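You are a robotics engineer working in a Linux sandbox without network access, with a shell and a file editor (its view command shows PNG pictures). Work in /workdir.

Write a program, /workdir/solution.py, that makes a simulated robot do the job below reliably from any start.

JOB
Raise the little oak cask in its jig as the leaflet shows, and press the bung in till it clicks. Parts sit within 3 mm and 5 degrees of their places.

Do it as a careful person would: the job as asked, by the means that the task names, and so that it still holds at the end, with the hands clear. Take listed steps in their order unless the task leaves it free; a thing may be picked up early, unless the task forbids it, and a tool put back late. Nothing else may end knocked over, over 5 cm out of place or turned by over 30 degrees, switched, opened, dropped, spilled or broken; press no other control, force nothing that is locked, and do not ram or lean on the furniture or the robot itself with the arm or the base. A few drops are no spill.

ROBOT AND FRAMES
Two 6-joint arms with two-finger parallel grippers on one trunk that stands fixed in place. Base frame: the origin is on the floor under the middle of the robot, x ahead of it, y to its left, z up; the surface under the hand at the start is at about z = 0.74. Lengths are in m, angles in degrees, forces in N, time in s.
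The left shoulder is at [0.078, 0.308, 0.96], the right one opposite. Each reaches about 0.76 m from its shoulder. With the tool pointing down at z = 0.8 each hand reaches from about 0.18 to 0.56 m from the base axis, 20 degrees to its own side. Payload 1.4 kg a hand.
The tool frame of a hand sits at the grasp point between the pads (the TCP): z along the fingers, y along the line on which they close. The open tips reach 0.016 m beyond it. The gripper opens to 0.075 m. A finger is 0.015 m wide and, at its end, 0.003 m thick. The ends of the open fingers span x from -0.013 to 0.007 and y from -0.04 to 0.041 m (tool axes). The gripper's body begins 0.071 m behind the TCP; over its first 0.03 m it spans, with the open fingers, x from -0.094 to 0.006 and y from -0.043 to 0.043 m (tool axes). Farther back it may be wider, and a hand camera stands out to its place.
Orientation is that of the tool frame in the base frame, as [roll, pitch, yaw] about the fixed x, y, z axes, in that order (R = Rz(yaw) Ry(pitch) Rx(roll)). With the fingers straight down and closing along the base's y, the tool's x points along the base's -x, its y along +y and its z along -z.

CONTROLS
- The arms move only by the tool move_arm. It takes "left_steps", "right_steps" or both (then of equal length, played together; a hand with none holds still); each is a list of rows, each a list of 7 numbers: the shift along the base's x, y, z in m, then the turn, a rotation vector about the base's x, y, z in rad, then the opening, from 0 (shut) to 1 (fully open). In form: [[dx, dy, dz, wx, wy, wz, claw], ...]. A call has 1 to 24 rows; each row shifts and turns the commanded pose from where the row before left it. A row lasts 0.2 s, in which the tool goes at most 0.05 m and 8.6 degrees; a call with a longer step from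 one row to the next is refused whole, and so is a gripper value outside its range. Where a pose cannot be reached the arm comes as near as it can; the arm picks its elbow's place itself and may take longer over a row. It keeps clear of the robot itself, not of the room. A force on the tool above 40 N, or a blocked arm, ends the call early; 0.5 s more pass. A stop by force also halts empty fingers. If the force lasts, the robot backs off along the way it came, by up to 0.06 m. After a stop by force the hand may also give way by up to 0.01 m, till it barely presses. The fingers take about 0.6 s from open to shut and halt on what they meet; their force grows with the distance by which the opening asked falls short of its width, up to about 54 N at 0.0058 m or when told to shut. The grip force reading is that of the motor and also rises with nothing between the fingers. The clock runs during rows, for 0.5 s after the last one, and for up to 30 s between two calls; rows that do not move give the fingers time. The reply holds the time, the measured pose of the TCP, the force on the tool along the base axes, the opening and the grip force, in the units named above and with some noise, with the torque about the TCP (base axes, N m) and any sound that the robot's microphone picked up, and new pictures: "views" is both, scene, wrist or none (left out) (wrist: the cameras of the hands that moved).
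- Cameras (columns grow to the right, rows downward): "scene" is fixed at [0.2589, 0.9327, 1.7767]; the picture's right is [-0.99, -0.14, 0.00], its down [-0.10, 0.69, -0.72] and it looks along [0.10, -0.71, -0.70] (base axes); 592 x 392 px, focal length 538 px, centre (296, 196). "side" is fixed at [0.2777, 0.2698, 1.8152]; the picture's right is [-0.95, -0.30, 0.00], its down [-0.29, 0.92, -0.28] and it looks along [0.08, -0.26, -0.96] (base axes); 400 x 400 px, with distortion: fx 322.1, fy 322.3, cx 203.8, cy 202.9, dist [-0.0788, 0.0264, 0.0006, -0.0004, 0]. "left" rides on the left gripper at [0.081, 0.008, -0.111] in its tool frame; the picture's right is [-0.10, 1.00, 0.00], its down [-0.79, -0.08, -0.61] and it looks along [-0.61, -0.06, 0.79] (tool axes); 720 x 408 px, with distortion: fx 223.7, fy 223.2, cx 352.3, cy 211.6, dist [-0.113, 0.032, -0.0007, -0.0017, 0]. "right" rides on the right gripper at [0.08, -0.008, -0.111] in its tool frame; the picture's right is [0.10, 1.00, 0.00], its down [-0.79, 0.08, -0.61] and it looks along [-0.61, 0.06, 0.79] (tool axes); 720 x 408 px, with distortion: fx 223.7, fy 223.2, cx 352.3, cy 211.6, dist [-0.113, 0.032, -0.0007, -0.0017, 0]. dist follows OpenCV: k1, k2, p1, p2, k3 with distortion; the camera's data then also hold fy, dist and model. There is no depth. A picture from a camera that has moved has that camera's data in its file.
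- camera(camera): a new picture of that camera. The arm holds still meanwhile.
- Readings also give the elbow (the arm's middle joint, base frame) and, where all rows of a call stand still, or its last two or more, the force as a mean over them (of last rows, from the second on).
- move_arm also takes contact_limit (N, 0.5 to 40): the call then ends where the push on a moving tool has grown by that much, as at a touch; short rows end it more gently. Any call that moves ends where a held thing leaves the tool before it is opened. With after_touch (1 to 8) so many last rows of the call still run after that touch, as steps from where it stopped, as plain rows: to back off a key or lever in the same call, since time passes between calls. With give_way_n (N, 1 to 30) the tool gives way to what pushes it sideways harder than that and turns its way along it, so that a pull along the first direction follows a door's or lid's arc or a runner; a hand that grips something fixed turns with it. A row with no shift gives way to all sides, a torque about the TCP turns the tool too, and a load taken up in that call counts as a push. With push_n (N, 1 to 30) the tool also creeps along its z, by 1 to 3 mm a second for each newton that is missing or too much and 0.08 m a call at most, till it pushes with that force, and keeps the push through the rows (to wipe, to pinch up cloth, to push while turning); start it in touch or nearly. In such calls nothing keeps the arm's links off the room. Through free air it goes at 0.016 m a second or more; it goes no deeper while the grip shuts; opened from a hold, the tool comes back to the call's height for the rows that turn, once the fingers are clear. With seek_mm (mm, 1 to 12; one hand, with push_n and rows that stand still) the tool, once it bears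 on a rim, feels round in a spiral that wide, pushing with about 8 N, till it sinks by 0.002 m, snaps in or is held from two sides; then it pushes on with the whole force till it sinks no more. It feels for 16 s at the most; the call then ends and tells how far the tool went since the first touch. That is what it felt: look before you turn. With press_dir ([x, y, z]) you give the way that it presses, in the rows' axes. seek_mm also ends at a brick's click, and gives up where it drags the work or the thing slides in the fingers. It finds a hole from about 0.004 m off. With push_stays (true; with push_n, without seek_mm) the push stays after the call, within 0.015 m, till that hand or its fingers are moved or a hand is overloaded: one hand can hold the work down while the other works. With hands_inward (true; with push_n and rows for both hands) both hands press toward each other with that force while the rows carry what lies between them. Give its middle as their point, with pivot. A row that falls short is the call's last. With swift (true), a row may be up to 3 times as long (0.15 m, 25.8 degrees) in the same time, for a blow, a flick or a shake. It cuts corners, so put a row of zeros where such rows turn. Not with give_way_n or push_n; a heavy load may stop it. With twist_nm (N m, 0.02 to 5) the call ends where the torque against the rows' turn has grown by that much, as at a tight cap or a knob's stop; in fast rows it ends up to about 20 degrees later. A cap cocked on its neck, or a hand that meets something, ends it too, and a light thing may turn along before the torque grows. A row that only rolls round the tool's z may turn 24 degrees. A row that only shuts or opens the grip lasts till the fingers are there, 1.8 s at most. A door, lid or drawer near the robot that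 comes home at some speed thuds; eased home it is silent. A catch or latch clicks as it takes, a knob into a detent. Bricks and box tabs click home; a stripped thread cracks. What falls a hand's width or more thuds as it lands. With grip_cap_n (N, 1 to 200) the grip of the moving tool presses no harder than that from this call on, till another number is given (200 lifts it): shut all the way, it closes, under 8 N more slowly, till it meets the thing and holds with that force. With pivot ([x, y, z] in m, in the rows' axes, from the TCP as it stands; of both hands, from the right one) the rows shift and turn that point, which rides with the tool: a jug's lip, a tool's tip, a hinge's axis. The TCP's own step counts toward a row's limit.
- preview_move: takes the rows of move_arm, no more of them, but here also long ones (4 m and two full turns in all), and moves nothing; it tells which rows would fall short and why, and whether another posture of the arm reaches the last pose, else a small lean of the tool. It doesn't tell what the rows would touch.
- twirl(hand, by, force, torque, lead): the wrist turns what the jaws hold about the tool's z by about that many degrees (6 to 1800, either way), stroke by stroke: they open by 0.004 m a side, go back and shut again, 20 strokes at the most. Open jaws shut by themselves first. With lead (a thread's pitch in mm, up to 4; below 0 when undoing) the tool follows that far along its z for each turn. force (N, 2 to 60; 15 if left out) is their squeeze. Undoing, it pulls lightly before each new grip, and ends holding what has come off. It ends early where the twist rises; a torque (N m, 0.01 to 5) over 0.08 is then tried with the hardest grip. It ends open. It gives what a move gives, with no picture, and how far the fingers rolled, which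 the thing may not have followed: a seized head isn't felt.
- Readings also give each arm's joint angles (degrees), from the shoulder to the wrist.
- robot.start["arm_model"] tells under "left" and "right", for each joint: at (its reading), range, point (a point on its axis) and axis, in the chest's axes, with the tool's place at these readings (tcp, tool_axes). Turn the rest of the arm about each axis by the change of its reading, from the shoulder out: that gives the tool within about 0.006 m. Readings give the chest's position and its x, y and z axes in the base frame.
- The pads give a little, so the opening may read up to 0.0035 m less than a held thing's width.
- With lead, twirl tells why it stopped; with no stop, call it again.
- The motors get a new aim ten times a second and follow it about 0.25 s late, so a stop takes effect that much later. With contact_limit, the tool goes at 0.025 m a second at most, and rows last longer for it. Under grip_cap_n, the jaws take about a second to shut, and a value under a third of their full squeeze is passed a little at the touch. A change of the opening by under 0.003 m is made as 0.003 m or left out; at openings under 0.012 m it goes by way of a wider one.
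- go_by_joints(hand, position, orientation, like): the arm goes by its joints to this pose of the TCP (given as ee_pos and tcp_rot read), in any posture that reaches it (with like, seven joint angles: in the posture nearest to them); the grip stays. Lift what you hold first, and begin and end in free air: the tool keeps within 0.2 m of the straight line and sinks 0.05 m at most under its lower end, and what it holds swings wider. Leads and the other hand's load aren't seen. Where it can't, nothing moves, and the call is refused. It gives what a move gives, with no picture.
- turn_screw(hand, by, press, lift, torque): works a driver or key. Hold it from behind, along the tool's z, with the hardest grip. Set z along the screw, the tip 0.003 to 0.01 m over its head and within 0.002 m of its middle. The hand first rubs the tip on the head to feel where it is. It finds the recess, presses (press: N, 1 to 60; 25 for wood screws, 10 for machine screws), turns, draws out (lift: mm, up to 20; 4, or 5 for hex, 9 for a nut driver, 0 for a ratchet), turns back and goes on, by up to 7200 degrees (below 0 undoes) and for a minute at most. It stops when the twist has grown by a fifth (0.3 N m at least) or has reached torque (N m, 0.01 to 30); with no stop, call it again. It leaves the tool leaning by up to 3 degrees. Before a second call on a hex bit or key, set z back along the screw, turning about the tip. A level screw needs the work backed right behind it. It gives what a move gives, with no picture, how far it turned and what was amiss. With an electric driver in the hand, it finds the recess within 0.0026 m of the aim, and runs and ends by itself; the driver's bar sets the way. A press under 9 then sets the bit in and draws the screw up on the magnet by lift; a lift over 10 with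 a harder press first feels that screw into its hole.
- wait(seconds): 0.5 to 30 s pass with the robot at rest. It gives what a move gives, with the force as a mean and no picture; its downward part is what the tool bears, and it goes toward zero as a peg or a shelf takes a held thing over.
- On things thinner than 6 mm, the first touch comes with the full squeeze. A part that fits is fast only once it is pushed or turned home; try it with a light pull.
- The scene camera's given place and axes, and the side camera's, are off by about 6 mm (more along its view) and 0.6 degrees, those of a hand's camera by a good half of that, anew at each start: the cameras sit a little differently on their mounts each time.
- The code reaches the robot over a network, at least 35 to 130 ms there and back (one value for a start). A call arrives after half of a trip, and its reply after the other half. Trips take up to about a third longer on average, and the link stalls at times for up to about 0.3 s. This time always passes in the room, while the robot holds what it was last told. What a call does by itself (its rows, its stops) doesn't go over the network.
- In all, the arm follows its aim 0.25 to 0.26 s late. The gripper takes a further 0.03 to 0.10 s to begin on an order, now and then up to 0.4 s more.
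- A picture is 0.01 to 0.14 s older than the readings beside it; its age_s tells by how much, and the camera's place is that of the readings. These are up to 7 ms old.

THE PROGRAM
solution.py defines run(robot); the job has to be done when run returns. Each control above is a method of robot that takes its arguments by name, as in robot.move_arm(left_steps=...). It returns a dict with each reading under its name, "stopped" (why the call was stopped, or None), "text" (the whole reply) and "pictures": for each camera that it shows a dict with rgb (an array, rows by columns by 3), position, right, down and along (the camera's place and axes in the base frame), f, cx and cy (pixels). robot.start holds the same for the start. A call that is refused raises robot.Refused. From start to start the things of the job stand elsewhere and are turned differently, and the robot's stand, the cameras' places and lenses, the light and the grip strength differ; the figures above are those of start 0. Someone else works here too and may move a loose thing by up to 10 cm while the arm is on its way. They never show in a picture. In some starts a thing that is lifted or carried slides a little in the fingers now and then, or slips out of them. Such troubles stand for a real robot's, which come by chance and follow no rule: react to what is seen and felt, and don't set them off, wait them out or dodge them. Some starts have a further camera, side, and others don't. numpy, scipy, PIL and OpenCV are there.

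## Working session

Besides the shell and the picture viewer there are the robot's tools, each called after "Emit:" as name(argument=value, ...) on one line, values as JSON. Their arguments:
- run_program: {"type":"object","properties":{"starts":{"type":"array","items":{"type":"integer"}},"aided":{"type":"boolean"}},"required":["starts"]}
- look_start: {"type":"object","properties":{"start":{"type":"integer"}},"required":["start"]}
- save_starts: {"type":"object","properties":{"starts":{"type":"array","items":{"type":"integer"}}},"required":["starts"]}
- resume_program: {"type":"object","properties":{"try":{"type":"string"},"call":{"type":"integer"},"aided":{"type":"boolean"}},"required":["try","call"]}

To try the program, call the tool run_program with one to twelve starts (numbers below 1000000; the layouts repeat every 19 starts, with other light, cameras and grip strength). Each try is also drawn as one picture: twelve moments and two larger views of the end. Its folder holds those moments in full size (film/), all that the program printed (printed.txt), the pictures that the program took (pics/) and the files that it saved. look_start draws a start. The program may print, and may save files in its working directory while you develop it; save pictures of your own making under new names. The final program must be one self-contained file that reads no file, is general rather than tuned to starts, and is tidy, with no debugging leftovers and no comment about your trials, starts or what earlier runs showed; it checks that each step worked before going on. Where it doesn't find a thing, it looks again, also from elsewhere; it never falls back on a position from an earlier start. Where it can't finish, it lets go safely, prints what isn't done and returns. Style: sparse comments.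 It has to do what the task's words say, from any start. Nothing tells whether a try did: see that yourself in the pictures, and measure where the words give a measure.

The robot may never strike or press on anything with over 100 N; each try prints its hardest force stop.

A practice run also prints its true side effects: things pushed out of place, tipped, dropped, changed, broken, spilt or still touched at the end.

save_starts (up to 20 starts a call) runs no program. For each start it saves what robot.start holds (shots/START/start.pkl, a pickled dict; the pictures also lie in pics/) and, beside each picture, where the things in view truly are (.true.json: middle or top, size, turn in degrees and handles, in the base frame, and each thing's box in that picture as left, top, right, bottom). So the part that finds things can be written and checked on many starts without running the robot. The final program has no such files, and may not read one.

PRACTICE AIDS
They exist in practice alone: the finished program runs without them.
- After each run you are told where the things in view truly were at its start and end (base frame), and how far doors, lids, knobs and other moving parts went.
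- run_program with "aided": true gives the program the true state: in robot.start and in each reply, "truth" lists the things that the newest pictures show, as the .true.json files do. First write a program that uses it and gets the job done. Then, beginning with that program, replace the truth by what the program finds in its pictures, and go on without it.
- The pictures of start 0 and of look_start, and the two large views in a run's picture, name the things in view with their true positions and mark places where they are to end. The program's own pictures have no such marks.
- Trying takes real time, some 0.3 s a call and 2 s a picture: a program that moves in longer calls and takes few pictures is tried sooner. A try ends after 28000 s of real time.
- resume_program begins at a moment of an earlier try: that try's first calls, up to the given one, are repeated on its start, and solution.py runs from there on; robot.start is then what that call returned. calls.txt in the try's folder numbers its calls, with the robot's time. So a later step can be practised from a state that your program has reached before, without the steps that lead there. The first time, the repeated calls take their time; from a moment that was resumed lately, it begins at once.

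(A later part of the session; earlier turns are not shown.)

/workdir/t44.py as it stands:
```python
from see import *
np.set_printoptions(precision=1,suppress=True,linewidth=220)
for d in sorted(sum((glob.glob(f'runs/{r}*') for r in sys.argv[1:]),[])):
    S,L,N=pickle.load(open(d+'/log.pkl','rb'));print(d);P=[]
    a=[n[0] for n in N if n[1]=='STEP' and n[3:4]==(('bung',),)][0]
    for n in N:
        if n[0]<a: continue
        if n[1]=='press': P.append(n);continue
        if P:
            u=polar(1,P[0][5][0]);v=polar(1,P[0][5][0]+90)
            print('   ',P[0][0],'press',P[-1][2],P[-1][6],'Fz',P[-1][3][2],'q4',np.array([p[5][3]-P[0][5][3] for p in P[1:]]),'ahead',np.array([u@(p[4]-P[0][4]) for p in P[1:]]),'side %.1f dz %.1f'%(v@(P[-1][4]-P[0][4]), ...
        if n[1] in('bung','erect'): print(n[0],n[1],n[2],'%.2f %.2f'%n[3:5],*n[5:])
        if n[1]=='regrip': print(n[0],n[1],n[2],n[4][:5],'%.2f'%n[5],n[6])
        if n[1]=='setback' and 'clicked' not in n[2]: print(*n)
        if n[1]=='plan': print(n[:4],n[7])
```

Emit:
run_program(starts=[103,104,105,100,101,106,107,55,34,35,37,21], aided=true)

```text
start 103: the program ran to its end; ended at 1424 s after 812 calls; force stops 0; side effects: none; picture: runs/036_start103/film.png
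truly, at the start (base frame, m): small hoop middle [0.398, 0.167, 0.748], turned -97.0 degrees; large hoop middle [0.394, -0.239, 0.747], turned -94.0 degrees; large hoop middle [0.395, 0.339, 0.747], turned -96.0 degrees; small hoop middle [0.404, -0.379, 0.748], turned -89.0 degrees; cask bottom middle [0.436, 0.021, 0.757], turned -85.0 degrees; oak stave middle [0.508, 0.092, 0.818], turned -90.0 degrees; oak stave middle [0.508, 0.148, 0.818], turned -90.0 degrees; oak stave middle [0.508, 0.204, 0.818], turned -90.0 degrees; oak stave middle [0.508, 0.26, 0.818], turned -90.0 degrees; oak stave middle [0.508, 0.316, 0.818], turned -90.0 degrees; oak stave middle [0.508, -0.192, 0.818], turned -90.0 degrees; oak stave middle [0.508, -0.248, 0.818], turned -90.0 degrees; oak stave middle [0.508, -0.304, 0.818], turned -90.0 degrees; oak stave middle [0.508, -0.36, 0.818], turned -90.0 degrees; cask head middle [0.396, -0.101, 0.754], turned -82.0 degrees; bung middle [0.521, -0.479, 0.754], turned -76.0 degrees
truly, at the end (base frame, m): small hoop middle [0.541, -0.05, 0.764], turned -159.0 degrees; large hoop middle [0.541, -0.05, 0.853], turned -80.0 degrees; large hoop middle [0.541, -0.05, 0.799], turned -159.0 degrees; small hoop middle [0.541, -0.049, 0.888], turned -56.0 degrees; cask bottom middle [0.542, -0.05, 0.769], turned -89.0 degrees; oak stave middle [0.567, -0.006, 0.826], turned 149.0 degrees; oak stave middle [0.491, -0.047, 0.826], turned -91.0 degrees; oak stave middle [0.533, -0.1, 0.826], turned -9.0 degrees; oak stave middle [0.503, -0.083, 0.826], turned -49.0 degrees; oak stave middle [0.589, -0.032, 0.826], turned 110.0 degrees; oak stave middle [0.503, -0.015, 0.826], turned -131.0 degrees; oak stave middle [0.534, 0.001, 0.826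], turned -171.0 degrees; oak stave middle [0.567, -0.093, 0.826], turned 30.0 degrees; oak stave middle [0.59, -0.067, 0.826], turned 70.0 degrees; cask head middle [0.54, -0.049, 0.903], turned -83.0 degrees; bung middle [0.54, -0.049, 0.917], turned -17.0 degrees
Setback with the chest hoop: stopped in row 7 (right hand): the held thing left the tool; the commanded pose is now the measured one.

start 104: the program ran to its end; ended at 1391 s after 828 calls; force stops 0; side effects: none; picture: runs/036_start104/film.png
truly, at the start (base frame, m): small hoop middle [0.423, 0.141, 0.748], turned -84.0 degrees; large hoop middle [0.41, -0.257, 0.747], turned -89.0 degrees; large hoop middle [0.403, 0.316, 0.747], turned -108.0 degrees; small hoop middle [0.378, -0.44, 0.748], turned -85.0 degrees; cask bottom middle [0.373, 0.02, 0.757], turned -89.0 degrees; oak stave middle [0.508, 0.092, 0.818], turned -90.0 degrees; oak stave middle [0.508, 0.148, 0.818], turned -90.0 degrees; oak stave middle [0.508, 0.204, 0.818], turned -90.0 degrees; oak stave middle [0.508, 0.26, 0.818], turned -90.0 degrees; oak stave middle [0.508, 0.316, 0.818], turned -90.0 degrees; oak stave middle [0.508, -0.192, 0.818], turned -90.0 degrees; oak stave middle [0.508, -0.248, 0.818], turned -90.0 degrees; oak stave middle [0.508, -0.304, 0.818], turned -90.0 degrees; oak stave middle [0.508, -0.36, 0.818], turned -90.0 degrees; cask head middle [0.424, -0.121, 0.754], turned -90.0 degrees; bung middle [0.49, -0.464, 0.754], turned -100.0 degrees
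truly, at the end (base frame, m): small hoop middle [0.541, -0.049, 0.764], turned -133.0 degrees; large hoop middle [0.541, -0.05, 0.853], turned -66.0 degrees; large hoop middle [0.542, -0.05, 0.799], turned -160.0 degrees; small hoop middle [0.541, -0.05, 0.888], turned -32.0 degrees; cask bottom middle [0.542, -0.05, 0.769], turned -93.0 degrees; oak stave middle [0.567, -0.006, 0.826], turned 151.0 degrees; oak stave middle [0.491, -0.049, 0.826], turned -91.0 degrees; oak stave middle [0.534, -0.1, 0.826], turned -9.0 degrees; oak stave middle [0.503, -0.083, 0.826], turned -50.0 degrees; oak stave middle [0.589, -0.032, 0.826], turned 111.0 degrees; oak stave middle [0.533, 0.001, 0.826], turned -170.0 degrees; oak stave middle [0.503, -0.017, 0.826], turned -130.0 degrees; oak stave middle [0.568, -0.093, 0.826], turned 31.0 degrees; oak stave middle [0.59, -0.066, 0.826], turned 71.0 degrees; cask head middle [0.542, -0.05, 0.903], turned -88.0 degrees; bung middle [0.542, -0.05, 0.917], turned -50.0 degrees

start 105: the program ran to its end; ended at 1510 s after 878 calls; force stops 0; side effects: none; picture: runs/036_start105/film.png
truly, at the start (base frame, m): small hoop middle [0.386, 0.148, 0.748], turned -88.0 degrees; large hoop middle [0.378, -0.252, 0.747], turned -90.0 degrees; large hoop middle [0.406, 0.324, 0.747], turned -78.0 degrees; small hoop middle [0.402, -0.388, 0.748], turned -89.0 degrees; cask bottom middle [0.418, 0.031, 0.757], turned -90.0 degrees; oak stave middle [0.508, 0.092, 0.818], turned -90.0 degrees; oak stave middle [0.508, 0.148, 0.818], turned -90.0 degrees; oak stave middle [0.508, 0.204, 0.818], turned -90.0 degrees; oak stave middle [0.508, 0.26, 0.818], turned -90.0 degrees; oak stave middle [0.508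, 0.316, 0.818], turned -90.0 degrees; oak stave middle [0.508, -0.192, 0.818], turned -90.0 degrees; oak stave middle [0.508, -0.248, 0.818], turned -90.0 degrees; oak stave middle [0.508, -0.304, 0.818], turned -90.0 degrees; oak stave middle [0.508, -0.36, 0.818], turned -90.0 degrees; cask head middle [0.377, -0.104, 0.754], turned -84.0 degrees; bung middle [0.521, -0.416, 0.754], turned -96.0 degrees
truly, at the end (base frame, m): small hoop middle [0.541, -0.049, 0.764], turned -79.0 degrees; large hoop middle [0.541, -0.049, 0.853], turned -72.0 degrees; large hoop middle [0.541, -0.049, 0.799], turned -140.0 degrees; small hoop middle [0.541, -0.049, 0.888], turned -43.0 degrees; cask bottom middle [0.542, -0.05, 0.769], turned -88.0 degrees; oak stave middle [0.491, -0.049, 0.826], turned -91.0 degrees; oak stave middle [0.502, -0.082, 0.826], turned -49.0 degrees; oak stave middle [0.533, -0.099, 0.826], turned -10.0 degrees; oak stave middle [0.567, -0.005, 0.826], turned 149.0 degrees; oak stave middle [0.589, -0.032, 0.826], turned 110.0 degrees; oak stave middle [0.533, 0.001, 0.826], turned -171.0 degrees; oak stave middle [0.503, -0.016, 0.826], turned -131.0 degrees; oak stave middle [0.567, -0.093, 0.826], turned 30.0 degrees; oak stave middle [0.589, -0.066, 0.826], turned 70.0 degrees; cask head middle [0.542, -0.049, 0.903], turned -94.0 degrees; bung middle [0.542, -0.049, 0.917], turned 2.0 degrees

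start 100: the program ran to its end; ended at 1352 s after 830 calls; force stops 0; side effects: none; picture: runs/036_start100/film.png
truly, at the start (base frame, m): small hoop middle [0.415, 0.14, 0.748], turned -97.0 degrees; large hoop middle [0.408, -0.242, 0.747], turned -90.0 degrees; large hoop middle [0.381, 0.295, 0.747], turned -98.0 degrees; small hoop middle [0.376, -0.389, 0.748], turned -92.0 degrees; cask bottom middle [0.393, 0.021, 0.757], turned -87.0 degrees; oak stave middle [0.508, 0.092, 0.818], turned -90.0 degrees; oak stave middle [0.508, 0.148, 0.818], turned -90.0 degrees; oak stave middle [0.508, 0.204, 0.818], turned -90.0 degrees; oak stave middle [0.508, 0.26, 0.818], turned -90.0 degrees; oak stave middle [0.508, 0.316, 0.818], turned -90.0 degrees; oak stave middle [0.508, -0.192, 0.818], turned -90.0 degrees; oak stave middle [0.508, -0.248, 0.818], turned -90.0 degrees; oak stave middle [0.508, -0.304, 0.818], turned -90.0 degrees; oak stave middle [0.508, -0.36, 0.818], turned -90.0 degrees; cask head middle [0.369, -0.108, 0.754], turned -90.0 degrees; bung middle [0.481, -0.413, 0.754], turned -107.0 degrees
truly, at the end (base frame, m): small hoop middle [0.541, -0.05, 0.764], turned -87.0 degrees; large hoop middle [0.542, -0.05, 0.853], turned -83.0 degrees; large hoop middle [0.542, -0.05, 0.799], turned -151.0 degrees; small hoop middle [0.542, -0.05, 0.888], turned -43.0 degrees; cask bottom middle [0.542, -0.051, 0.769], turned -89.0 degrees; oak stave middle [0.567, -0.006, 0.826], turned 150.0 degrees; oak stave middle [0.491, -0.049, 0.826], turned -91.0 degrees; oak stave middle [0.534, -0.1, 0.826], turned -9.0 degrees; oak stave middle [0.503, -0.083, 0.826], turned -49.0 degrees; oak stave middle [0.589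, -0.033, 0.826], turned 111.0 degrees; oak stave middle [0.534, 0.0, 0.826], turned -170.0 degrees; oak stave middle [0.503, -0.017, 0.826], turned -131.0 degrees; oak stave middle [0.568, -0.094, 0.826], turned 31.0 degrees; oak stave middle [0.59, -0.067, 0.826], turned 70.0 degrees; cask head middle [0.545, -0.049, 0.907], turned -90.0 degrees; bung middle [0.544, -0.049, 0.928], turned -99.0 degrees
Setback with the bung: the bung has not clicked.
16 IndexError('list index out of range')

start 101: the program ran to its end; ended at 1313 s after 729 calls; force stops 0; side effects: none; picture: runs/036_start101/film.png
truly, at the start (base frame, m): small hoop middle [0.418, 0.153, 0.748], turned -95.0 degrees; large hoop middle [0.416, -0.256, 0.747], turned -92.0 degrees; large hoop middle [0.418, 0.288, 0.747], turned -90.0 degrees; small hoop middle [0.396, -0.433, 0.748], turned -111.0 degrees; cask bottom middle [0.399, 0.025, 0.757], turned -95.0 degrees; oak stave middle [0.508, 0.092, 0.818], turned -90.0 degrees; oak stave middle [0.508, 0.148, 0.818], turned -90.0 degrees; oak stave middle [0.508, 0.204, 0.818], turned -90.0 degrees; oak stave middle [0.508, 0.26, 0.818], turned -90.0 degrees; oak stave middle [0.508, 0.316, 0.818], turned -90.0 degrees; oak stave middle [0.508, -0.192, 0.818], turned -90.0 degrees; oak stave middle [0.508, -0.248, 0.818], turned -90.0 degrees; oak stave middle [0.508, -0.304, 0.818], turned -90.0 degrees; oak stave middle [0.508, -0.36, 0.818], turned -90.0 degrees; cask head middle [0.38, -0.107, 0.754], turned -85.0 degrees; bung middle [0.507, -0.443, 0.754], turned -112.0 degrees
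truly, at the end (base frame, m): small hoop middle [0.541, -0.05, 0.764], turned -155.0 degrees; large hoop middle [0.542, -0.05, 0.853], turned -70.0 degrees; large hoop middle [0.542, -0.051, 0.799], turned -150.0 degrees; small hoop middle [0.541, -0.042, 0.891], turned -60.0 degrees; cask bottom middle [0.542, -0.05, 0.769], turned -93.0 degrees; oak stave middle [0.567, -0.006, 0.826], turned 150.0 degrees; oak stave middle [0.492, -0.049, 0.826], turned -89.0 degrees; oak stave middle [0.534, -0.101, 0.826], turned -9.0 degrees; oak stave middle [0.504, -0.082, 0.826], turned -49.0 degrees; oak stave middle [0.589, -0.032, 0.826], turned 110.0 degrees; oak stave middle [0.504, -0.017, 0.826], turned -130.0 degrees; oak stave middle [0.533, 0.0, 0.826], turned -170.0 degrees; oak stave middle [0.568, -0.095, 0.826], turned 31.0 degrees; oak stave middle [0.588, -0.066, 0.826], turned 70.0 degrees; cask head middle [0.38, -0.107, 0.754], turned -85.0 degrees; bung middle [0.507, -0.443, 0.754], turned -112.0 degrees
Setback with the stave at 100 degrees: stopped in row 6 (right hand): the held thing left the tool; the commanded pose is now the measured one.
Setback with the top hoop: stopped in row 3 (right hand): the held thing left the tool; the commanded pose is now the measured one.
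14 Failed('could not find: small hoop')

start 106: the program ran to its end; ended at 1478 s after 885 calls; force stops 0; side effects: none; picture: runs/036_start106/film.png
truly, at the start (base frame, m): small hoop middle [0.369, 0.142, 0.748], turned -88.0 degrees; large hoop middle [0.41, -0.251, 0.747], turned -97.0 degrees; large hoop middle [0.397, 0.298, 0.747], turned -88.0 degrees; small hoop middle [0.409, -0.425, 0.748], turned -109.0 degrees; cask bottom middle [0.429, 0.014, 0.757], turned -99.0 degrees; oak stave middle [0.508, 0.092, 0.818], turned -90.0 degrees; oak stave middle [0.508, 0.148, 0.818], turned -90.0 degrees; oak stave middle [0.508, 0.204, 0.818], turned -90.0 degrees; oak stave middle [0.508, 0.26, 0.818], turned -90.0 degrees; oak stave middle [0.508, 0.316, 0.818], turned -90.0 degrees; oak stave middle [0.508, -0.192, 0.818], turned -90.0 degrees; oak stave middle [0.508, -0.248, 0.818], turned -90.0 degrees; oak stave middle [0.508, -0.304, 0.818], turned -90.0 degrees; oak stave middle [0.508, -0.36, 0.818], turned -90.0 degrees; cask head middle [0.391, -0.11, 0.754], turned -93.0 degrees; bung middle [0.563, -0.369, 0.754], turned -70.0 degrees
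truly, at the end (base frame, m): small hoop middle [0.542, -0.05, 0.764], turned -76.0 degrees; large hoop middle [0.542, -0.049, 0.853], turned -68.0 degrees; large hoop middle [0.542, -0.05, 0.799], turned -148.0 degrees; small hoop middle [0.542, -0.049, 0.888], turned -49.0 degrees; cask bottom middle [0.542, -0.05, 0.769], turned -89.0 degrees; oak stave middle [0.491, -0.048, 0.826], turned -92.0 degrees; oak stave middle [0.503, -0.083, 0.826], turned -50.0 degrees; oak stave middle [0.534, -0.1, 0.826], turned -9.0 degrees; oak stave middle [0.568, -0.006, 0.826], turned 149.0 degrees; oak stave middle [0.59, -0.032, 0.826], turned 111.0 degrees; oak stave middle [0.534, 0.001, 0.826], turned -171.0 degrees; oak stave middle [0.504, -0.016, 0.826], turned -131.0 degrees; oak stave middle [0.568, -0.093, 0.826], turned 31.0 degrees; oak stave middle [0.59, -0.067, 0.826], turned 70.0 degrees; cask head middle [0.543, -0.05, 0.903], turned -95.0 degrees; bung middle [0.543, -0.05, 0.917], turned -30.0 degrees
Setback with the bung: the bung has not clicked.

start 107: the program ran to its end; ended at 1301 s after 782 calls; force stops 0; side effects: none; picture: runs/036_start107/film.png
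truly, at the start (base frame, m): small hoop middle [0.426, 0.154, 0.748], turned -91.0 degrees; large hoop middle [0.395, -0.259, 0.747], turned -88.0 degrees; large hoop middle [0.385, 0.292, 0.747], turned -100.0 degrees; small hoop middle [0.383, -0.414, 0.748], turned -79.0 degrees; cask bottom middle [0.409, 0.015, 0.757], turned -67.0 degrees; oak stave middle [0.508, 0.092, 0.818], turned -90.0 degrees; oak stave middle [0.508, 0.148, 0.818], turned -90.0 degrees; oak stave middle [0.508, 0.204, 0.818], turned -90.0 degrees; oak stave middle [0.508, 0.26, 0.818], turned -90.0 degrees; oak stave middle [0.508, 0.316, 0.818], turned -90.0 degrees; oak stave middle [0.508, -0.192, 0.818], turned -90.0 degrees; oak stave middle [0.508, -0.248, 0.818], turned -90.0 degrees; oak stave middle [0.508, -0.304, 0.818], turned -90.0 degrees; oak stave middle [0.508, -0.36, 0.818], turned -90.0 degrees; cask head middle [0.383, -0.122, 0.754], turned -90.0 degrees; bung middle [0.595, -0.442, 0.754], turned -89.0 degrees
truly, at the end (base frame, m): small hoop middle [0.541, -0.049, 0.764], turned -132.0 degrees; large hoop middle [0.541, -0.05, 0.853], turned -79.0 degrees; large hoop middle [0.542, -0.049, 0.799], turned -150.0 degrees; small hoop middle [0.541, -0.05, 0.888], turned -31.0 degrees; cask bottom middle [0.542, -0.05, 0.769], turned -90.0 degrees; oak stave middle [0.491, -0.048, 0.826], turned -92.0 degrees; oak stave middle [0.533, -0.1, 0.826], turned -9.0 degrees; oak stave middle [0.503, -0.082, 0.826], turned -50.0 degrees; oak stave middle [0.568, -0.006, 0.826], turned 150.0 degrees; oak stave middle [0.59, -0.033, 0.826], turned 110.0 degrees; oak stave middle [0.534, 0.001, 0.826], turned -171.0 degrees; oak stave middle [0.503, -0.016, 0.826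], turned -132.0 degrees; oak stave middle [0.568, -0.093, 0.826], turned 30.0 degrees; oak stave middle [0.59, -0.067, 0.826], turned 70.0 degrees; cask head middle [0.542, -0.049, 0.903], turned -90.0 degrees; bung middle [0.542, -0.049, 0.917], turned -38.0 degrees

start 55: the program ran to its end; ended at 1433 s after 799 calls; force stops 0; side effects: none; picture: runs/036_start55/film.png
truly, at the start (base frame, m): small hoop middle [0.415, 0.154, 0.748], turned -79.0 degrees; large hoop middle [0.38, -0.252, 0.747], turned -83.0 degrees; large hoop middle [0.405, 0.315, 0.747], turned -106.0 degrees; small hoop middle [0.404, -0.429, 0.748], turned -98.0 degrees; cask bottom middle [0.373, 0.03, 0.757], turned -89.0 degrees; oak stave middle [0.508, 0.092, 0.818], turned -90.0 degrees; oak stave middle [0.508, 0.148, 0.818], turned -90.0 degrees; oak stave middle [0.508, 0.204, 0.818], turned -90.0 degrees; oak stave middle [0.508, 0.26, 0.818], turned -90.0 degrees; oak stave middle [0.508, 0.316, 0.818], turned -90.0 degrees; oak stave middle [0.508, -0.192, 0.818], turned -90.0 degrees; oak stave middle [0.508, -0.248, 0.818], turned -90.0 degrees; oak stave middle [0.508, -0.304, 0.818], turned -90.0 degrees; oak stave middle [0.508, -0.36, 0.818], turned -90.0 degrees; cask head middle [0.423, -0.107, 0.754], turned -81.0 degrees; bung middle [0.554, -0.337, 0.754], turned -82.0 degrees
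truly, at the end (base frame, m): small hoop middle [0.541, -0.05, 0.764], turned -80.0 degrees; large hoop middle [0.542, -0.05, 0.853], turned -62.0 degrees; large hoop middle [0.542, -0.05, 0.799], turned -156.0 degrees; small hoop middle [0.542, -0.049, 0.888], turned -45.0 degrees; cask bottom middle [0.542, -0.05, 0.769], turned -87.0 degrees; oak stave middle [0.491, -0.049, 0.826], turned -91.0 degrees; oak stave middle [0.534, -0.1, 0.826], turned -9.0 degrees; oak stave middle [0.504, -0.084, 0.826], turned -48.0 degrees; oak stave middle [0.567, -0.006, 0.826], turned 150.0 degrees; oak stave middle [0.59, -0.032, 0.826], turned 110.0 degrees; oak stave middle [0.533, 0.0, 0.826], turned -170.0 degrees; oak stave middle [0.503, -0.016, 0.826], turned -131.0 degrees; oak stave middle [0.568, -0.093, 0.826], turned 31.0 degrees; oak stave middle [0.59, -0.067, 0.826], turned 71.0 degrees; cask head middle [0.542, -0.049, 0.903], turned -82.0 degrees; bung middle [0.542, -0.049, 0.917], turned -53.0 degrees
Setback with the bung: it has been moved.
Setback with the bung: the bung has not clicked.

start 34: the program ran to its end; ended at 1298 s after 767 calls; force stops 0; side effects: none; picture: runs/036_start34/film.png
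truly, at the start (base frame, m): small hoop middle [0.368, 0.131, 0.748], turned -90.0 degrees; large hoop middle [0.398, -0.25, 0.747], turned -90.0 degrees; large hoop middle [0.401, 0.293, 0.747], turned -93.0 degrees; small hoop middle [0.406, -0.427, 0.748], turned -81.0 degrees; cask bottom middle [0.433, 0.012, 0.757], turned -94.0 degrees; oak stave middle [0.508, 0.092, 0.818], turned -90.0 degrees; oak stave middle [0.508, 0.148, 0.818], turned -90.0 degrees; oak stave middle [0.508, 0.204, 0.818], turned -90.0 degrees; oak stave middle [0.508, 0.26, 0.818], turned -90.0 degrees; oak stave middle [0.508, 0.316, 0.818], turned -90.0 degrees; oak stave middle [0.508, -0.192, 0.818], turned -90.0 degrees; oak stave middle [0.508, -0.248, 0.818], turned -90.0 degrees; oak stave middle [0.508, -0.304, 0.818], turned -90.0 degrees; oak stave middle [0.508, -0.36, 0.818], turned -90.0 degrees; cask head middle [0.409, -0.113, 0.754], turned -100.0 degrees; bung middle [0.534, -0.457, 0.754], turned -91.0 degrees
truly, at the end (base frame, m): small hoop middle [0.541, -0.05, 0.764], turned -79.0 degrees; large hoop middle [0.541, -0.05, 0.853], turned -81.0 degrees; large hoop middle [0.541, -0.05, 0.799], turned -128.0 degrees; small hoop middle [0.541, -0.05, 0.888], turned -35.0 degrees; cask bottom middle [0.542, -0.05, 0.769], turned -91.0 degrees; oak stave middle [0.503, -0.082, 0.826], turned -51.0 degrees; oak stave middle [0.533, -0.1, 0.826], turned -9.0 degrees; oak stave middle [0.491, -0.048, 0.826], turned -93.0 degrees; oak stave middle [0.567, -0.006, 0.826], turned 149.0 degrees; oak stave middle [0.589, -0.032, 0.826], turned 109.0 degrees; oak stave middle [0.534, 0.001, 0.826], turned -171.0 degrees; oak stave middle [0.504, -0.016, 0.826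], turned -131.0 degrees; oak stave middle [0.567, -0.094, 0.826], turned 30.0 degrees; oak stave middle [0.589, -0.067, 0.826], turned 70.0 degrees; cask head middle [0.543, -0.05, 0.903], turned -103.0 degrees; bung middle [0.543, -0.05, 0.917], turned -44.0 degrees
Setback with the waist hoop: it has been moved.

start 35: the program ran to its end; ended at 1366 s after 790 calls; force stops 0; side effects: none; picture: runs/036_start35/film.png
truly, at the start (base frame, m): small hoop middle [0.407, 0.151, 0.748], turned -81.0 degrees; large hoop middle [0.415, -0.249, 0.747], turned -87.0 degrees; large hoop middle [0.401, 0.306, 0.747], turned -82.0 degrees; small hoop middle [0.386, -0.4, 0.748], turned -110.0 degrees; cask bottom middle [0.419, 0.018, 0.757], turned -95.0 degrees; oak stave middle [0.508, 0.092, 0.818], turned -90.0 degrees; oak stave middle [0.508, 0.148, 0.818], turned -90.0 degrees; oak stave middle [0.508, 0.204, 0.818], turned -90.0 degrees; oak stave middle [0.508, 0.26, 0.818], turned -90.0 degrees; oak stave middle [0.508, 0.316, 0.818], turned -90.0 degrees; oak stave middle [0.508, -0.192, 0.818], turned -90.0 degrees; oak stave middle [0.508, -0.248, 0.818], turned -90.0 degrees; oak stave middle [0.508, -0.304, 0.818], turned -90.0 degrees; oak stave middle [0.508, -0.36, 0.818], turned -90.0 degrees; cask head middle [0.414, -0.105, 0.754], turned -78.0 degrees; bung middle [0.502, -0.473, 0.754], turned -112.0 degrees
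truly, at the end (base frame, m): small hoop middle [0.541, -0.05, 0.764], turned -80.0 degrees; large hoop middle [0.542, -0.05, 0.853], turned -74.0 degrees; large hoop middle [0.541, -0.05, 0.799], turned -134.0 degrees; small hoop middle [0.542, -0.05, 0.888], turned -70.0 degrees; cask bottom middle [0.542, -0.05, 0.769], turned -93.0 degrees; oak stave middle [0.491, -0.047, 0.826], turned -92.0 degrees; oak stave middle [0.503, -0.083, 0.826], turned -50.0 degrees; oak stave middle [0.533, -0.1, 0.826], turned -10.0 degrees; oak stave middle [0.568, -0.006, 0.826], turned 149.0 degrees; oak stave middle [0.59, -0.033, 0.826], turned 109.0 degrees; oak stave middle [0.504, -0.016, 0.826], turned -132.0 degrees; oak stave middle [0.534, 0.001, 0.826], turned -171.0 degrees; oak stave middle [0.567, -0.094, 0.826], turned 30.0 degrees; oak stave middle [0.589, -0.068, 0.826], turned 69.0 degrees; cask head middle [0.543, -0.05, 0.903], turned -81.0 degrees; bung middle [0.543, -0.05, 0.917], turned -60.0 degrees

start 37: the program ran to its end; ended at 1428 s after 876 calls; force stops 0; side effects: none; picture: runs/036_start37/film.png
truly, at the start (base frame, m): small hoop middle [0.399, 0.152, 0.748], turned -85.0 degrees; large hoop middle [0.407, -0.263, 0.747], turned -91.0 degrees; large hoop middle [0.399, 0.323, 0.747], turned -72.0 degrees; small hoop middle [0.406, -0.418, 0.748], turned -65.0 degrees; cask bottom middle [0.431, 0.005, 0.757], turned -78.0 degrees; oak stave middle [0.508, 0.092, 0.818], turned -90.0 degrees; oak stave middle [0.508, 0.148, 0.818], turned -90.0 degrees; oak stave middle [0.508, 0.204, 0.818], turned -90.0 degrees; oak stave middle [0.508, 0.26, 0.818], turned -90.0 degrees; oak stave middle [0.508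, 0.316, 0.818], turned -90.0 degrees; oak stave middle [0.508, -0.192, 0.818], turned -90.0 degrees; oak stave middle [0.508, -0.248, 0.818], turned -90.0 degrees; oak stave middle [0.508, -0.304, 0.818], turned -90.0 degrees; oak stave middle [0.508, -0.36, 0.818], turned -90.0 degrees; cask head middle [0.378, -0.119, 0.754], turned -85.0 degrees; bung middle [0.551, -0.473, 0.754], turned -130.0 degrees
truly, at the end (base frame, m): small hoop middle [0.541, -0.05, 0.764], turned -79.0 degrees; large hoop middle [0.542, -0.049, 0.853], turned -64.0 degrees; large hoop middle [0.541, -0.049, 0.799], turned -132.0 degrees; small hoop middle [0.542, -0.049, 0.888], turned -18.0 degrees; cask bottom middle [0.541, -0.05, 0.769], turned -97.0 degrees; oak stave middle [0.503, -0.083, 0.826], turned -49.0 degrees; oak stave middle [0.533, -0.1, 0.826], turned -9.0 degrees; oak stave middle [0.49, -0.048, 0.826], turned -92.0 degrees; oak stave middle [0.567, -0.006, 0.826], turned 149.0 degrees; oak stave middle [0.589, -0.032, 0.826], turned 110.0 degrees; oak stave middle [0.534, 0.001, 0.826], turned -171.0 degrees; oak stave middle [0.503, -0.015, 0.826], turned -131.0 degrees; oak stave middle [0.567, -0.093, 0.826], turned 30.0 degrees; oak stave middle [0.589, -0.067, 0.826], turned 70.0 degrees; cask head middle [0.542, -0.049, 0.903], turned -88.0 degrees; bung middle [0.542, -0.049, 0.917], turned -94.0 degrees
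Setback with the stave at 300 degrees: stopped in row 6 (right hand): the held thing left the tool; the commanded pose is now the measured one.
Setback with the bung: it has been moved.
Setback with the bung: the bung has not clicked.

start 21: the program ran to its end; ended at 1487 s after 884 calls; force stops 0; side effects: none; picture: runs/036_start21/film.png
truly, at the start (base frame, m): small hoop middle [0.39, 0.142, 0.748], turned -85.0 degrees; large hoop middle [0.413, -0.252, 0.747], turned -96.0 degrees; large hoop middle [0.384, 0.313, 0.747], turned -79.0 degrees; small hoop middle [0.378, -0.415, 0.748], turned -97.0 degrees; cask bottom middle [0.378, 0.025, 0.757], turned -89.0 degrees; oak stave middle [0.508, 0.092, 0.818], turned -90.0 degrees; oak stave middle [0.508, 0.148, 0.818], turned -90.0 degrees; oak stave middle [0.508, 0.204, 0.818], turned -90.0 degrees; oak stave middle [0.508, 0.26, 0.818], turned -90.0 degrees; oak stave middle [0.508, 0.316, 0.818], turned -90.0 degrees; oak stave middle [0.508, -0.192, 0.818], turned -90.0 degrees; oak stave middle [0.508, -0.248, 0.818], turned -90.0 degrees; oak stave middle [0.508, -0.304, 0.818], turned -90.0 degrees; oak stave middle [0.508, -0.36, 0.818], turned -90.0 degrees; cask head middle [0.399, -0.112, 0.754], turned -85.0 degrees; bung middle [0.487, -0.412, 0.754], turned -103.0 degrees
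truly, at the end (base frame, m): small hoop middle [0.541, -0.05, 0.764], turned -133.0 degrees; large hoop middle [0.542, -0.051, 0.853], turned -90.0 degrees; large hoop middle [0.542, -0.05, 0.799], turned -134.0 degrees; small hoop middle [0.542, -0.051, 0.888], turned -46.0 degrees; cask bottom middle [0.542, -0.051, 0.769], turned -94.0 degrees; oak stave middle [0.567, -0.006, 0.826], turned 150.0 degrees; oak stave middle [0.491, -0.05, 0.826], turned -91.0 degrees; oak stave middle [0.534, -0.1, 0.826], turned -9.0 degrees; oak stave middle [0.503, -0.084, 0.826], turned -49.0 degrees; oak stave middle [0.59, -0.033, 0.826], turned 111.0 degrees; oak stave middle [0.533, 0.0, 0.826], turned -170.0 degrees; oak stave middle [0.503, -0.018, 0.826], turned -131.0 degrees; oak stave middle [0.568, -0.094, 0.826], turned 31.0 degrees; oak stave middle [0.59, -0.067, 0.826], turned 71.0 degrees; cask head middle [0.543, -0.049, 0.903], turned -83.0 degrees; bung middle [0.543, -0.049, 0.917], turned -115.0 degrees
Setback with the stave at 300 degrees: stopped in row 7 (right hand): the held thing left the tool; the commanded pose is now the measured one.
Setback with the stave at 260 degrees: the stave does not go into the groove.
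```

```bash
cd /workdir; python3 t44.py 036_ 2>&1 | cut -c1-200; tail -22 runs/036_start100/notes.txt | cut -c1-250
```

```text
runs/036_start100
(775, 'plan', np.float64(0.016584040352719646), 'right') 27.999999999999996
    812 press 8  Fz 6.5 q4 [-0.  -0.1 -0.2] ahead [0.9 0.7 1. ] side 0.4 dz -9.1
817 bung [ 0.   1.   5.1 -2.8  0.  -0.1] 0.91 0.80
818 erect [2 1] 0.00 0.00
    819 press 10  Fz 9.1 q4 [-0.  -0.1] ahead [-0.2 -0.2] side 0.4 dz -2.1
runs/036_start101
Traceback (most recent call last):
  File "/workdir/t44.py", line 5, in <module>
    a=[n[0] for n in N if n[1]=='STEP' and n[3:4]==(('bung',),)][0]
      ~~~~~~~~~~~~~~~~~~~~~~~~~~~~~~~~~~~~~~~~~~~~~~~~~~~~~~~~~~^^^
IndexError: list index out of range
775 STEP 16 ('bung',) 171
775 plan 0.01658 right bung [ 478.  -415.3] lean 28 [  0.   0. -70.]
791 grip bung [-0.4  0.  -0.2 -0.  -0.8 -0. ] 0.0262
793 held bung 1 43 0.0262 [   0.1   -3.6   32.9 -112.2  112.3   27.1]
794 way [0.] [4. 0. 0.] [4. 0. 0.] [4. 0. 0.] [61.  57.5 53.6]
797 held bung 1 49 0.0262 [  -0.2   -3.8   33.1 -112.3  112.5   26.3]
804 stair 22 [-1.6  0.  -0.9 -1.4  0.6  0.3] 0.9517
811 stair 16 [-0.6  0.7  2.6 -1.5  0.1 -0. ] 0.9502
812 press 2 [-6.4, -3.2, -1.1] [534.4 -56.3 947.8] [26.9 43.7 52.4 53.2 86.8 -1.6] 
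813 press 4 [-3.3, -1.3, 2.0] [535.2 -56.  944.9] [26.9 44.2 52.1 53.2 86.8 -1.6] 
814 press 6 [-2.6, -2.0, 4.6] [534.8 -55.7 942.9] [27.  44.4 52.2 53.1 86.8 -1.6] 
815 press 8 [-1.3, -1.0, 6.5] [535.1 -55.5 938.7] [27.  44.9 52.2 53.  86.8 -1.6] 
817 bung [ 0.   1.   5.1 -2.8  0.  -0.1] 0.9061 0.7997
818 erect [2 1] 0 0
819 press 6 [-0.7, -0.5, 6.7] [535.9 -56.  940. ] [26.9 44.8 52.1 53.  86.9 -1.6] 
820 press 8 [0.0, -0.6, 8.3] [535.4 -55.4 939.2] [27.  44.9 52.2 53.  86.9 -1.6] 
821 press 10 [-3.5, -1.9, 9.1] [535.5 -55.7 937.9] [27.  44.9 52.3 52.9 86.9 -1.6] 
824 setback the bung has not clicked
826 dropped bung [543.9 -52.3 921.5] [ 477.2 -416.8  740.2]
829 regained bung 0.4135 0.6857 [ 0.6  0.7  5.3  1.8 -2.6 -0.2]
829 examined bung 0.6857 53 [-0.3  1.3 12. ] 1.454
830 FAIL IndexError('list index out of range') [('fit', 1989), ('attempt', 1975), ('stop', 1927), ('plug', 1876), ('carry', 1666)]
```

```bash
cd /workdir; grep -n "STEP 14" runs/036_start101/notes.txt; awk '/STEP 14/{f=1} f' runs/036_start101/notes.txt | cut -c1-260 | head -40
```

```text
176:624 STEP 14 ('top hoop',) 145
624 STEP 14 ('top hoop',) 145
624 plan 0.006354 right small hoop [ 393.1 -434.6] lean 30 [  -0.   -0. -120.]
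633 grip small hoop [ 1.4  0.  -0.6  0.   0.6  0. ] 0.0007
635 regained small hoop 0.4455 0.9696 [ 1.1  0.4 -1.  -0.5 -0.1 -1.9]
635 held small hoop 0.9696 327 0.0007 [  54.5   -2.8   28.  -106.   115.3   34.2]
636 way [0.] [  0.   0. -70.] [  0.   0. -70.] [  0.   0. -70.] [66.7 63.6 60.3]
639 held small hoop 0.974 252 0.0005 [  54.3   -2.7   27.9 -103.9  115.1   35.8]
641 leans before [ 0.9  0.2 -0.3  0.1 -0.1 -1.1  1.   0.9  0.9] [ 0.5 -0.4] 52.07 54.24 [1.  0.9 1.  0.8 0.9 1.  1.  0.7 1. ]
643 regained small hoop 0.267 0.9597 [ 1.6 -0.6 -0.3  1.   4.  -0.9]
647 stair (-1.5, 9, 3) [ 0.3  0.7 -0.2  0.8  0.2 -0.6] 0.9372
658 regained small hoop 0.5419 0.9624 [-0.  -0.2  1.4  1.1 -1.8 -1.3]
658 stair (-1.5, 2.5, 3) [ 1.2  1.1 -1.7  3.5 -2.9 -0.6] 0.9624
661 regained small hoop 0.4553 0.9619 [ 1.6 -0.8  2.   2.   1.9 -1.1]
663 setback stopped in row 3 (right hand): the held thing left the tool; the commanded pose is now the measured one
665 dropped small hoop [541.3 -58.4 898.5] [ 392.6 -435.2  740. ]
668 regained stave 0.512 0.617 [ 0.1 -0.7 -0.2 -0.2 -0.  -1.2]
668 examined top hoop 0.3655 267 [-2.1  0.3  6.7] 13.61
670 candidates []
672 candidates []
674 candidates []
677 candidates []
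679 candidates ['0.33 hoop 591 -317 0']
681 candidates []
683 candidates []
685 candidates []
687 candidates []
690 candidates []
692 candidates []
694 candidates []
697 candidates []
699 candidates []
701 candidates []
704 candidates []
706 candidates []
708 candidates []
710 candidates []
712 candidates []
714 candidates []
717 candidates []
719 candidates []
```

```bash
cd /workdir; export OMP_NUM_THREADS=1; python3 see.py 036_start101 647,651,655,658,661,668 small:8 620 3 && cp v/a.png v/b.png; python3 see.py 036_start100 817,823,829 bung:5 900 3; python3 t44.py 036_start10[3-7] 036_start[2-5] 2>&1 | cut -c1-200
```

```text
runs/036_start103
(762, 'plan', np.float64(0.0005584262220227079), 'right') 27.999999999999996
    795 press 8  Fz 5.7 q4 [-0.1 -0.2 -0.2] ahead [ 0.2  0.2 -0.1] side -0.9 dz -6.0
800 bung [ 0.   0.3  9.7 -0.5 -0.5 -0.3] 0.93 0.92
801 erect [1 1] 0.00 0.00
    802 press 14 snap Fz 17.0 q4 [0.  0.6 1.4 0.8] ahead [-0.   0.3  0.5  1.2] side 1.6 dz -12.4
runs/036_start104
(773, 'plan', np.float64(0.0002552410168472333), 'right') 27.999999999999996
    809 press 8  Fz 6.6 q4 [-0.2 -0.3 -0.3] ahead [-0.5 -0.5 -0.3] side -0.2 dz -8.9
814 bung [-0.1  0.8  8.4 -1.8  0.3 -0.3] 0.94 0.95
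815 erect [1 1] 0.00 0.00
    816 press 18 snap Fz 17.3 q4 [0.  0.1 0.1 0.2 0.3 0.4] ahead [ 0.3  0.1 -0.  -0.4 -0.9 -0.4] side 0.0 dz -12.8
runs/036_start105
(826, 'plan', np.float64(0.041562919546264246), 'right') 27.999999999999996
    860 press 8  Fz 9.3 q4 [-0.2  0.3  0.3] ahead [0.5 1.4 1.1] side 0.4 dz -8.0
865 bung [-0.1  0.4  5.1 -2.3  0.4  0.2] 0.90 0.95
866 erect [0 1] 0.00 0.00
    867 press 16 snap Fz 19.2 q4 [-0.1 -0.1 -0.2  0.  -0.4] ahead [-0.3 -0.5 -0.6 -0.8 -0.6] side -1.0 dz -8.5
runs/036_start106
(803, 'plan', np.float64(0.10969310139190545), 'right') 27.999999999999996
    835 press 8  Fz 6.7 q4 [ 0.1  0.  -0.7] ahead [-0.2 -0.1  2.9] side -0.1 dz -4.3
840 bung [ 0.5  1.4  9.5 -3.4 -0.8 -0.3] 0.87 0.90
841 erect [1 1] 0.00 0.00
    842 press 22  Fz 24.5 q4 [0.1 0.5 1.  1.3 1.4 1.8 1.7 1.7] ahead [-0.2 -0.1 -0.1 -0.4 -0.6 -0.8 -2.5 -2.8] side 0.1 dz -15.3
867 regrip right [  0.1   0.8   0.3 -11.9  -1.6] 0.92 [ 0.5  0.4 -0.5 -0.2 -0.   0.3]
871 erect [ -0.5   0.2   0.7 -11.8   0.4  -0.2] 0.94 0.96 0.0269
873 erect [-0.3  0.1  0.5  1.4 -0.4  0.1] 0.83 0.89 0.0269
874 erect [1 2] 0.00 0.00
    875 press 14 snap Fz 15.7 q4 [0.1 0.6 0.6 0.2] ahead [0.3 0.1 0.3 1.3] side 1.2 dz -8.8
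runs/036_start107
(723, 'plan', np.float64(0.0003694582158998629), 'right') 27.999999999999996
    763 press 8  Fz 7.8 q4 [0.1 0.3 0.2] ahead [-0.4 -0.1  0.4] side -0.3 dz -10.3
768 bung [ 0.   0.5  5.3 -2.7 -0.5 -0.2] 0.90 0.86
769 erect [0 1] 0.00 0.00
    770 press 18 snap Fz 16.3 q4 [ 0.  -0.1 -0.1 -0.2  0.   0. ] ahead [-0.2 -0.3 -0.5 -0.3 -1.  -0.9] side 1.0 dz -9.9
runs/036_start21
(815, 'plan', np.float64(0.0315194113498287), 'right') 27.999999999999996
    848 press 8  Fz 7.7 q4 [0.1 0.1 0.3] ahead [ 0.1 -0.1  0.3] side 0.3 dz -2.3
853 bung [ 2.6  2.2 18.4 -1.2 -0.3 -0.5] 1.00 0.85
    865 press 8  Fz 5.1 q4 [-0.   0.   0.1] ahead [ 0.1 -0.1  0.5] side 0.2 dz -7.1
870 bung [ 0.1  0.7  4.8 -2.1 -0.3 -0.3] 0.97 0.83
871 erect [0 1] 0.00 0.00
    872 press 18 snap Fz 16.8 q4 [-0.  -0.1 -0.1  0.1  0.2  0.4] ahead [ 0.1  0.2 -0.  -0.3 -0.6 -0.2] side 0.7 dz -9.9
runs/036_start34
(714, 'plan', np.float64(0.04927216181719565), 'right') 27.999999999999996
    749 press 8  Fz 6.8 q4 [-0.1 -0.1 -0.2] ahead [-0.2 -0.3 -0.3] side 0.3 dz -6.7
754 bung [ 0.1  0.9  5.1 -2.1  0.  -0.2] 0.92 0.81
755 erect [1 1] 0.00 0.00
    756 press 16 snap Fz 16.0 q4 [0.1 0.1 0.2 0.5 0.2] ahead [ 0.1 -0.3 -0.4 -0.7 -1.4] side -0.6 dz -7.9
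runs/036_start35
(740, 'plan', np.float64(0.008134264120575238), 'right') 27.999999999999996
    774 press 8  Fz 7.2 q4 [0.1 0.1 0. ] ahead [-0.2 -0.2 -0.1] side 0.6 dz -7.6
779 bung [-0.1  1.1  5.  -1.6  0.3  0.7] 0.93 0.92
780 erect [1 1] 0.00 0.00
    781 press 12 snap Fz 14.1 q4 [ 0.1  0.1 -0.8] ahead [ 0.  -0.2 -0.3] side -0.0 dz -7.0
runs/036_start37
(790, 'plan', np.float64(0.0003257149118489656), 'right') 27.999999999999996
796 setback it has been moved
(796, 'plan', np.float64(0.012965811524817862), 'right') 27.999999999999996
    834 press 8  Fz 6.3 q4 [ 0.1  0.1 -0. ] ahead [-0.5 -0.5 -0.8] side -1.0 dz -10.7
839 bung [ 0.   1.   5.3 -2.9 -0.4 -0.6] 0.96 0.86
840 erect [2 1] 0.00 0.00
    841 press 10  Fz 9.4 q4 [0. 0.] ahead [-0.2 -0.4] side 0.2 dz -2.1
857 regrip right [ 0.   0.   0.1 -8.4  0.2] 0.94 [ 0.3  0.1 -0.6 -0.   0.1  0.1]
861 erect [ 0.   0.  -0.1 -8.6  0.  -0.1] 0.93 0.93 0.0267
863 erect [-0.1  0.3  0.6  1.5 -0.1  0. ] 0.90 0.97 0.0267
864 erect [2 2] 0.00 0.00
    865 press 16 snap Fz 16.1 q4 [0.7 0.7 0.8 0.8 0.7] ahead [ 0.4  0.2  0.  -0.   0.1] side 0.9 dz -9.7
runs/036_start55
(720, 'plan', np.float64(0.06889348321124353), 'right') 27.999999999999996
725 setback it has been moved
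(725, 'plan', np.float64(0.00010803507812515148), 'right') 27.999999999999996
    756 press 8  Fz 6.8 q4 [-0.  -0.  -0.1] ahead [0.1 0.1 0.2] side 0.7 dz -7.5
761 bung [-0.1  1.   4.8 -2.1 -0.3 -0.1] 0.95 0.97
762 erect [2 1] 0.00 0.00
    763 press 10  Fz 10.2 q4 [0. 0.] ahead [-0.1 -0.3] side 0.0 dz -1.6
779 regrip right [ 0.  -0.1  0.2 -8.5  1.4] 0.89 [-1.2 -0.2 -0.6  0.2 -0.4 -0. ]
783 erect [ 0.2 -0.1  0.3 -8.7  0.4 -0.1] 0.86 0.97 0.0269
785 erect [ 0.1 -1.   0.6  1.3  0.3 -0. ] 0.86 0.94 0.0269
786 erect [2 2] 0.00 0.00
    787 press 18 snap Fz 17.4 q4 [0.1 0.2 0.7 0.5 0.4 0. ] ahead [-0.1 -0.5 -1.1 -0.9 -0.5  1.1] side -0.2 dz -11.0
```

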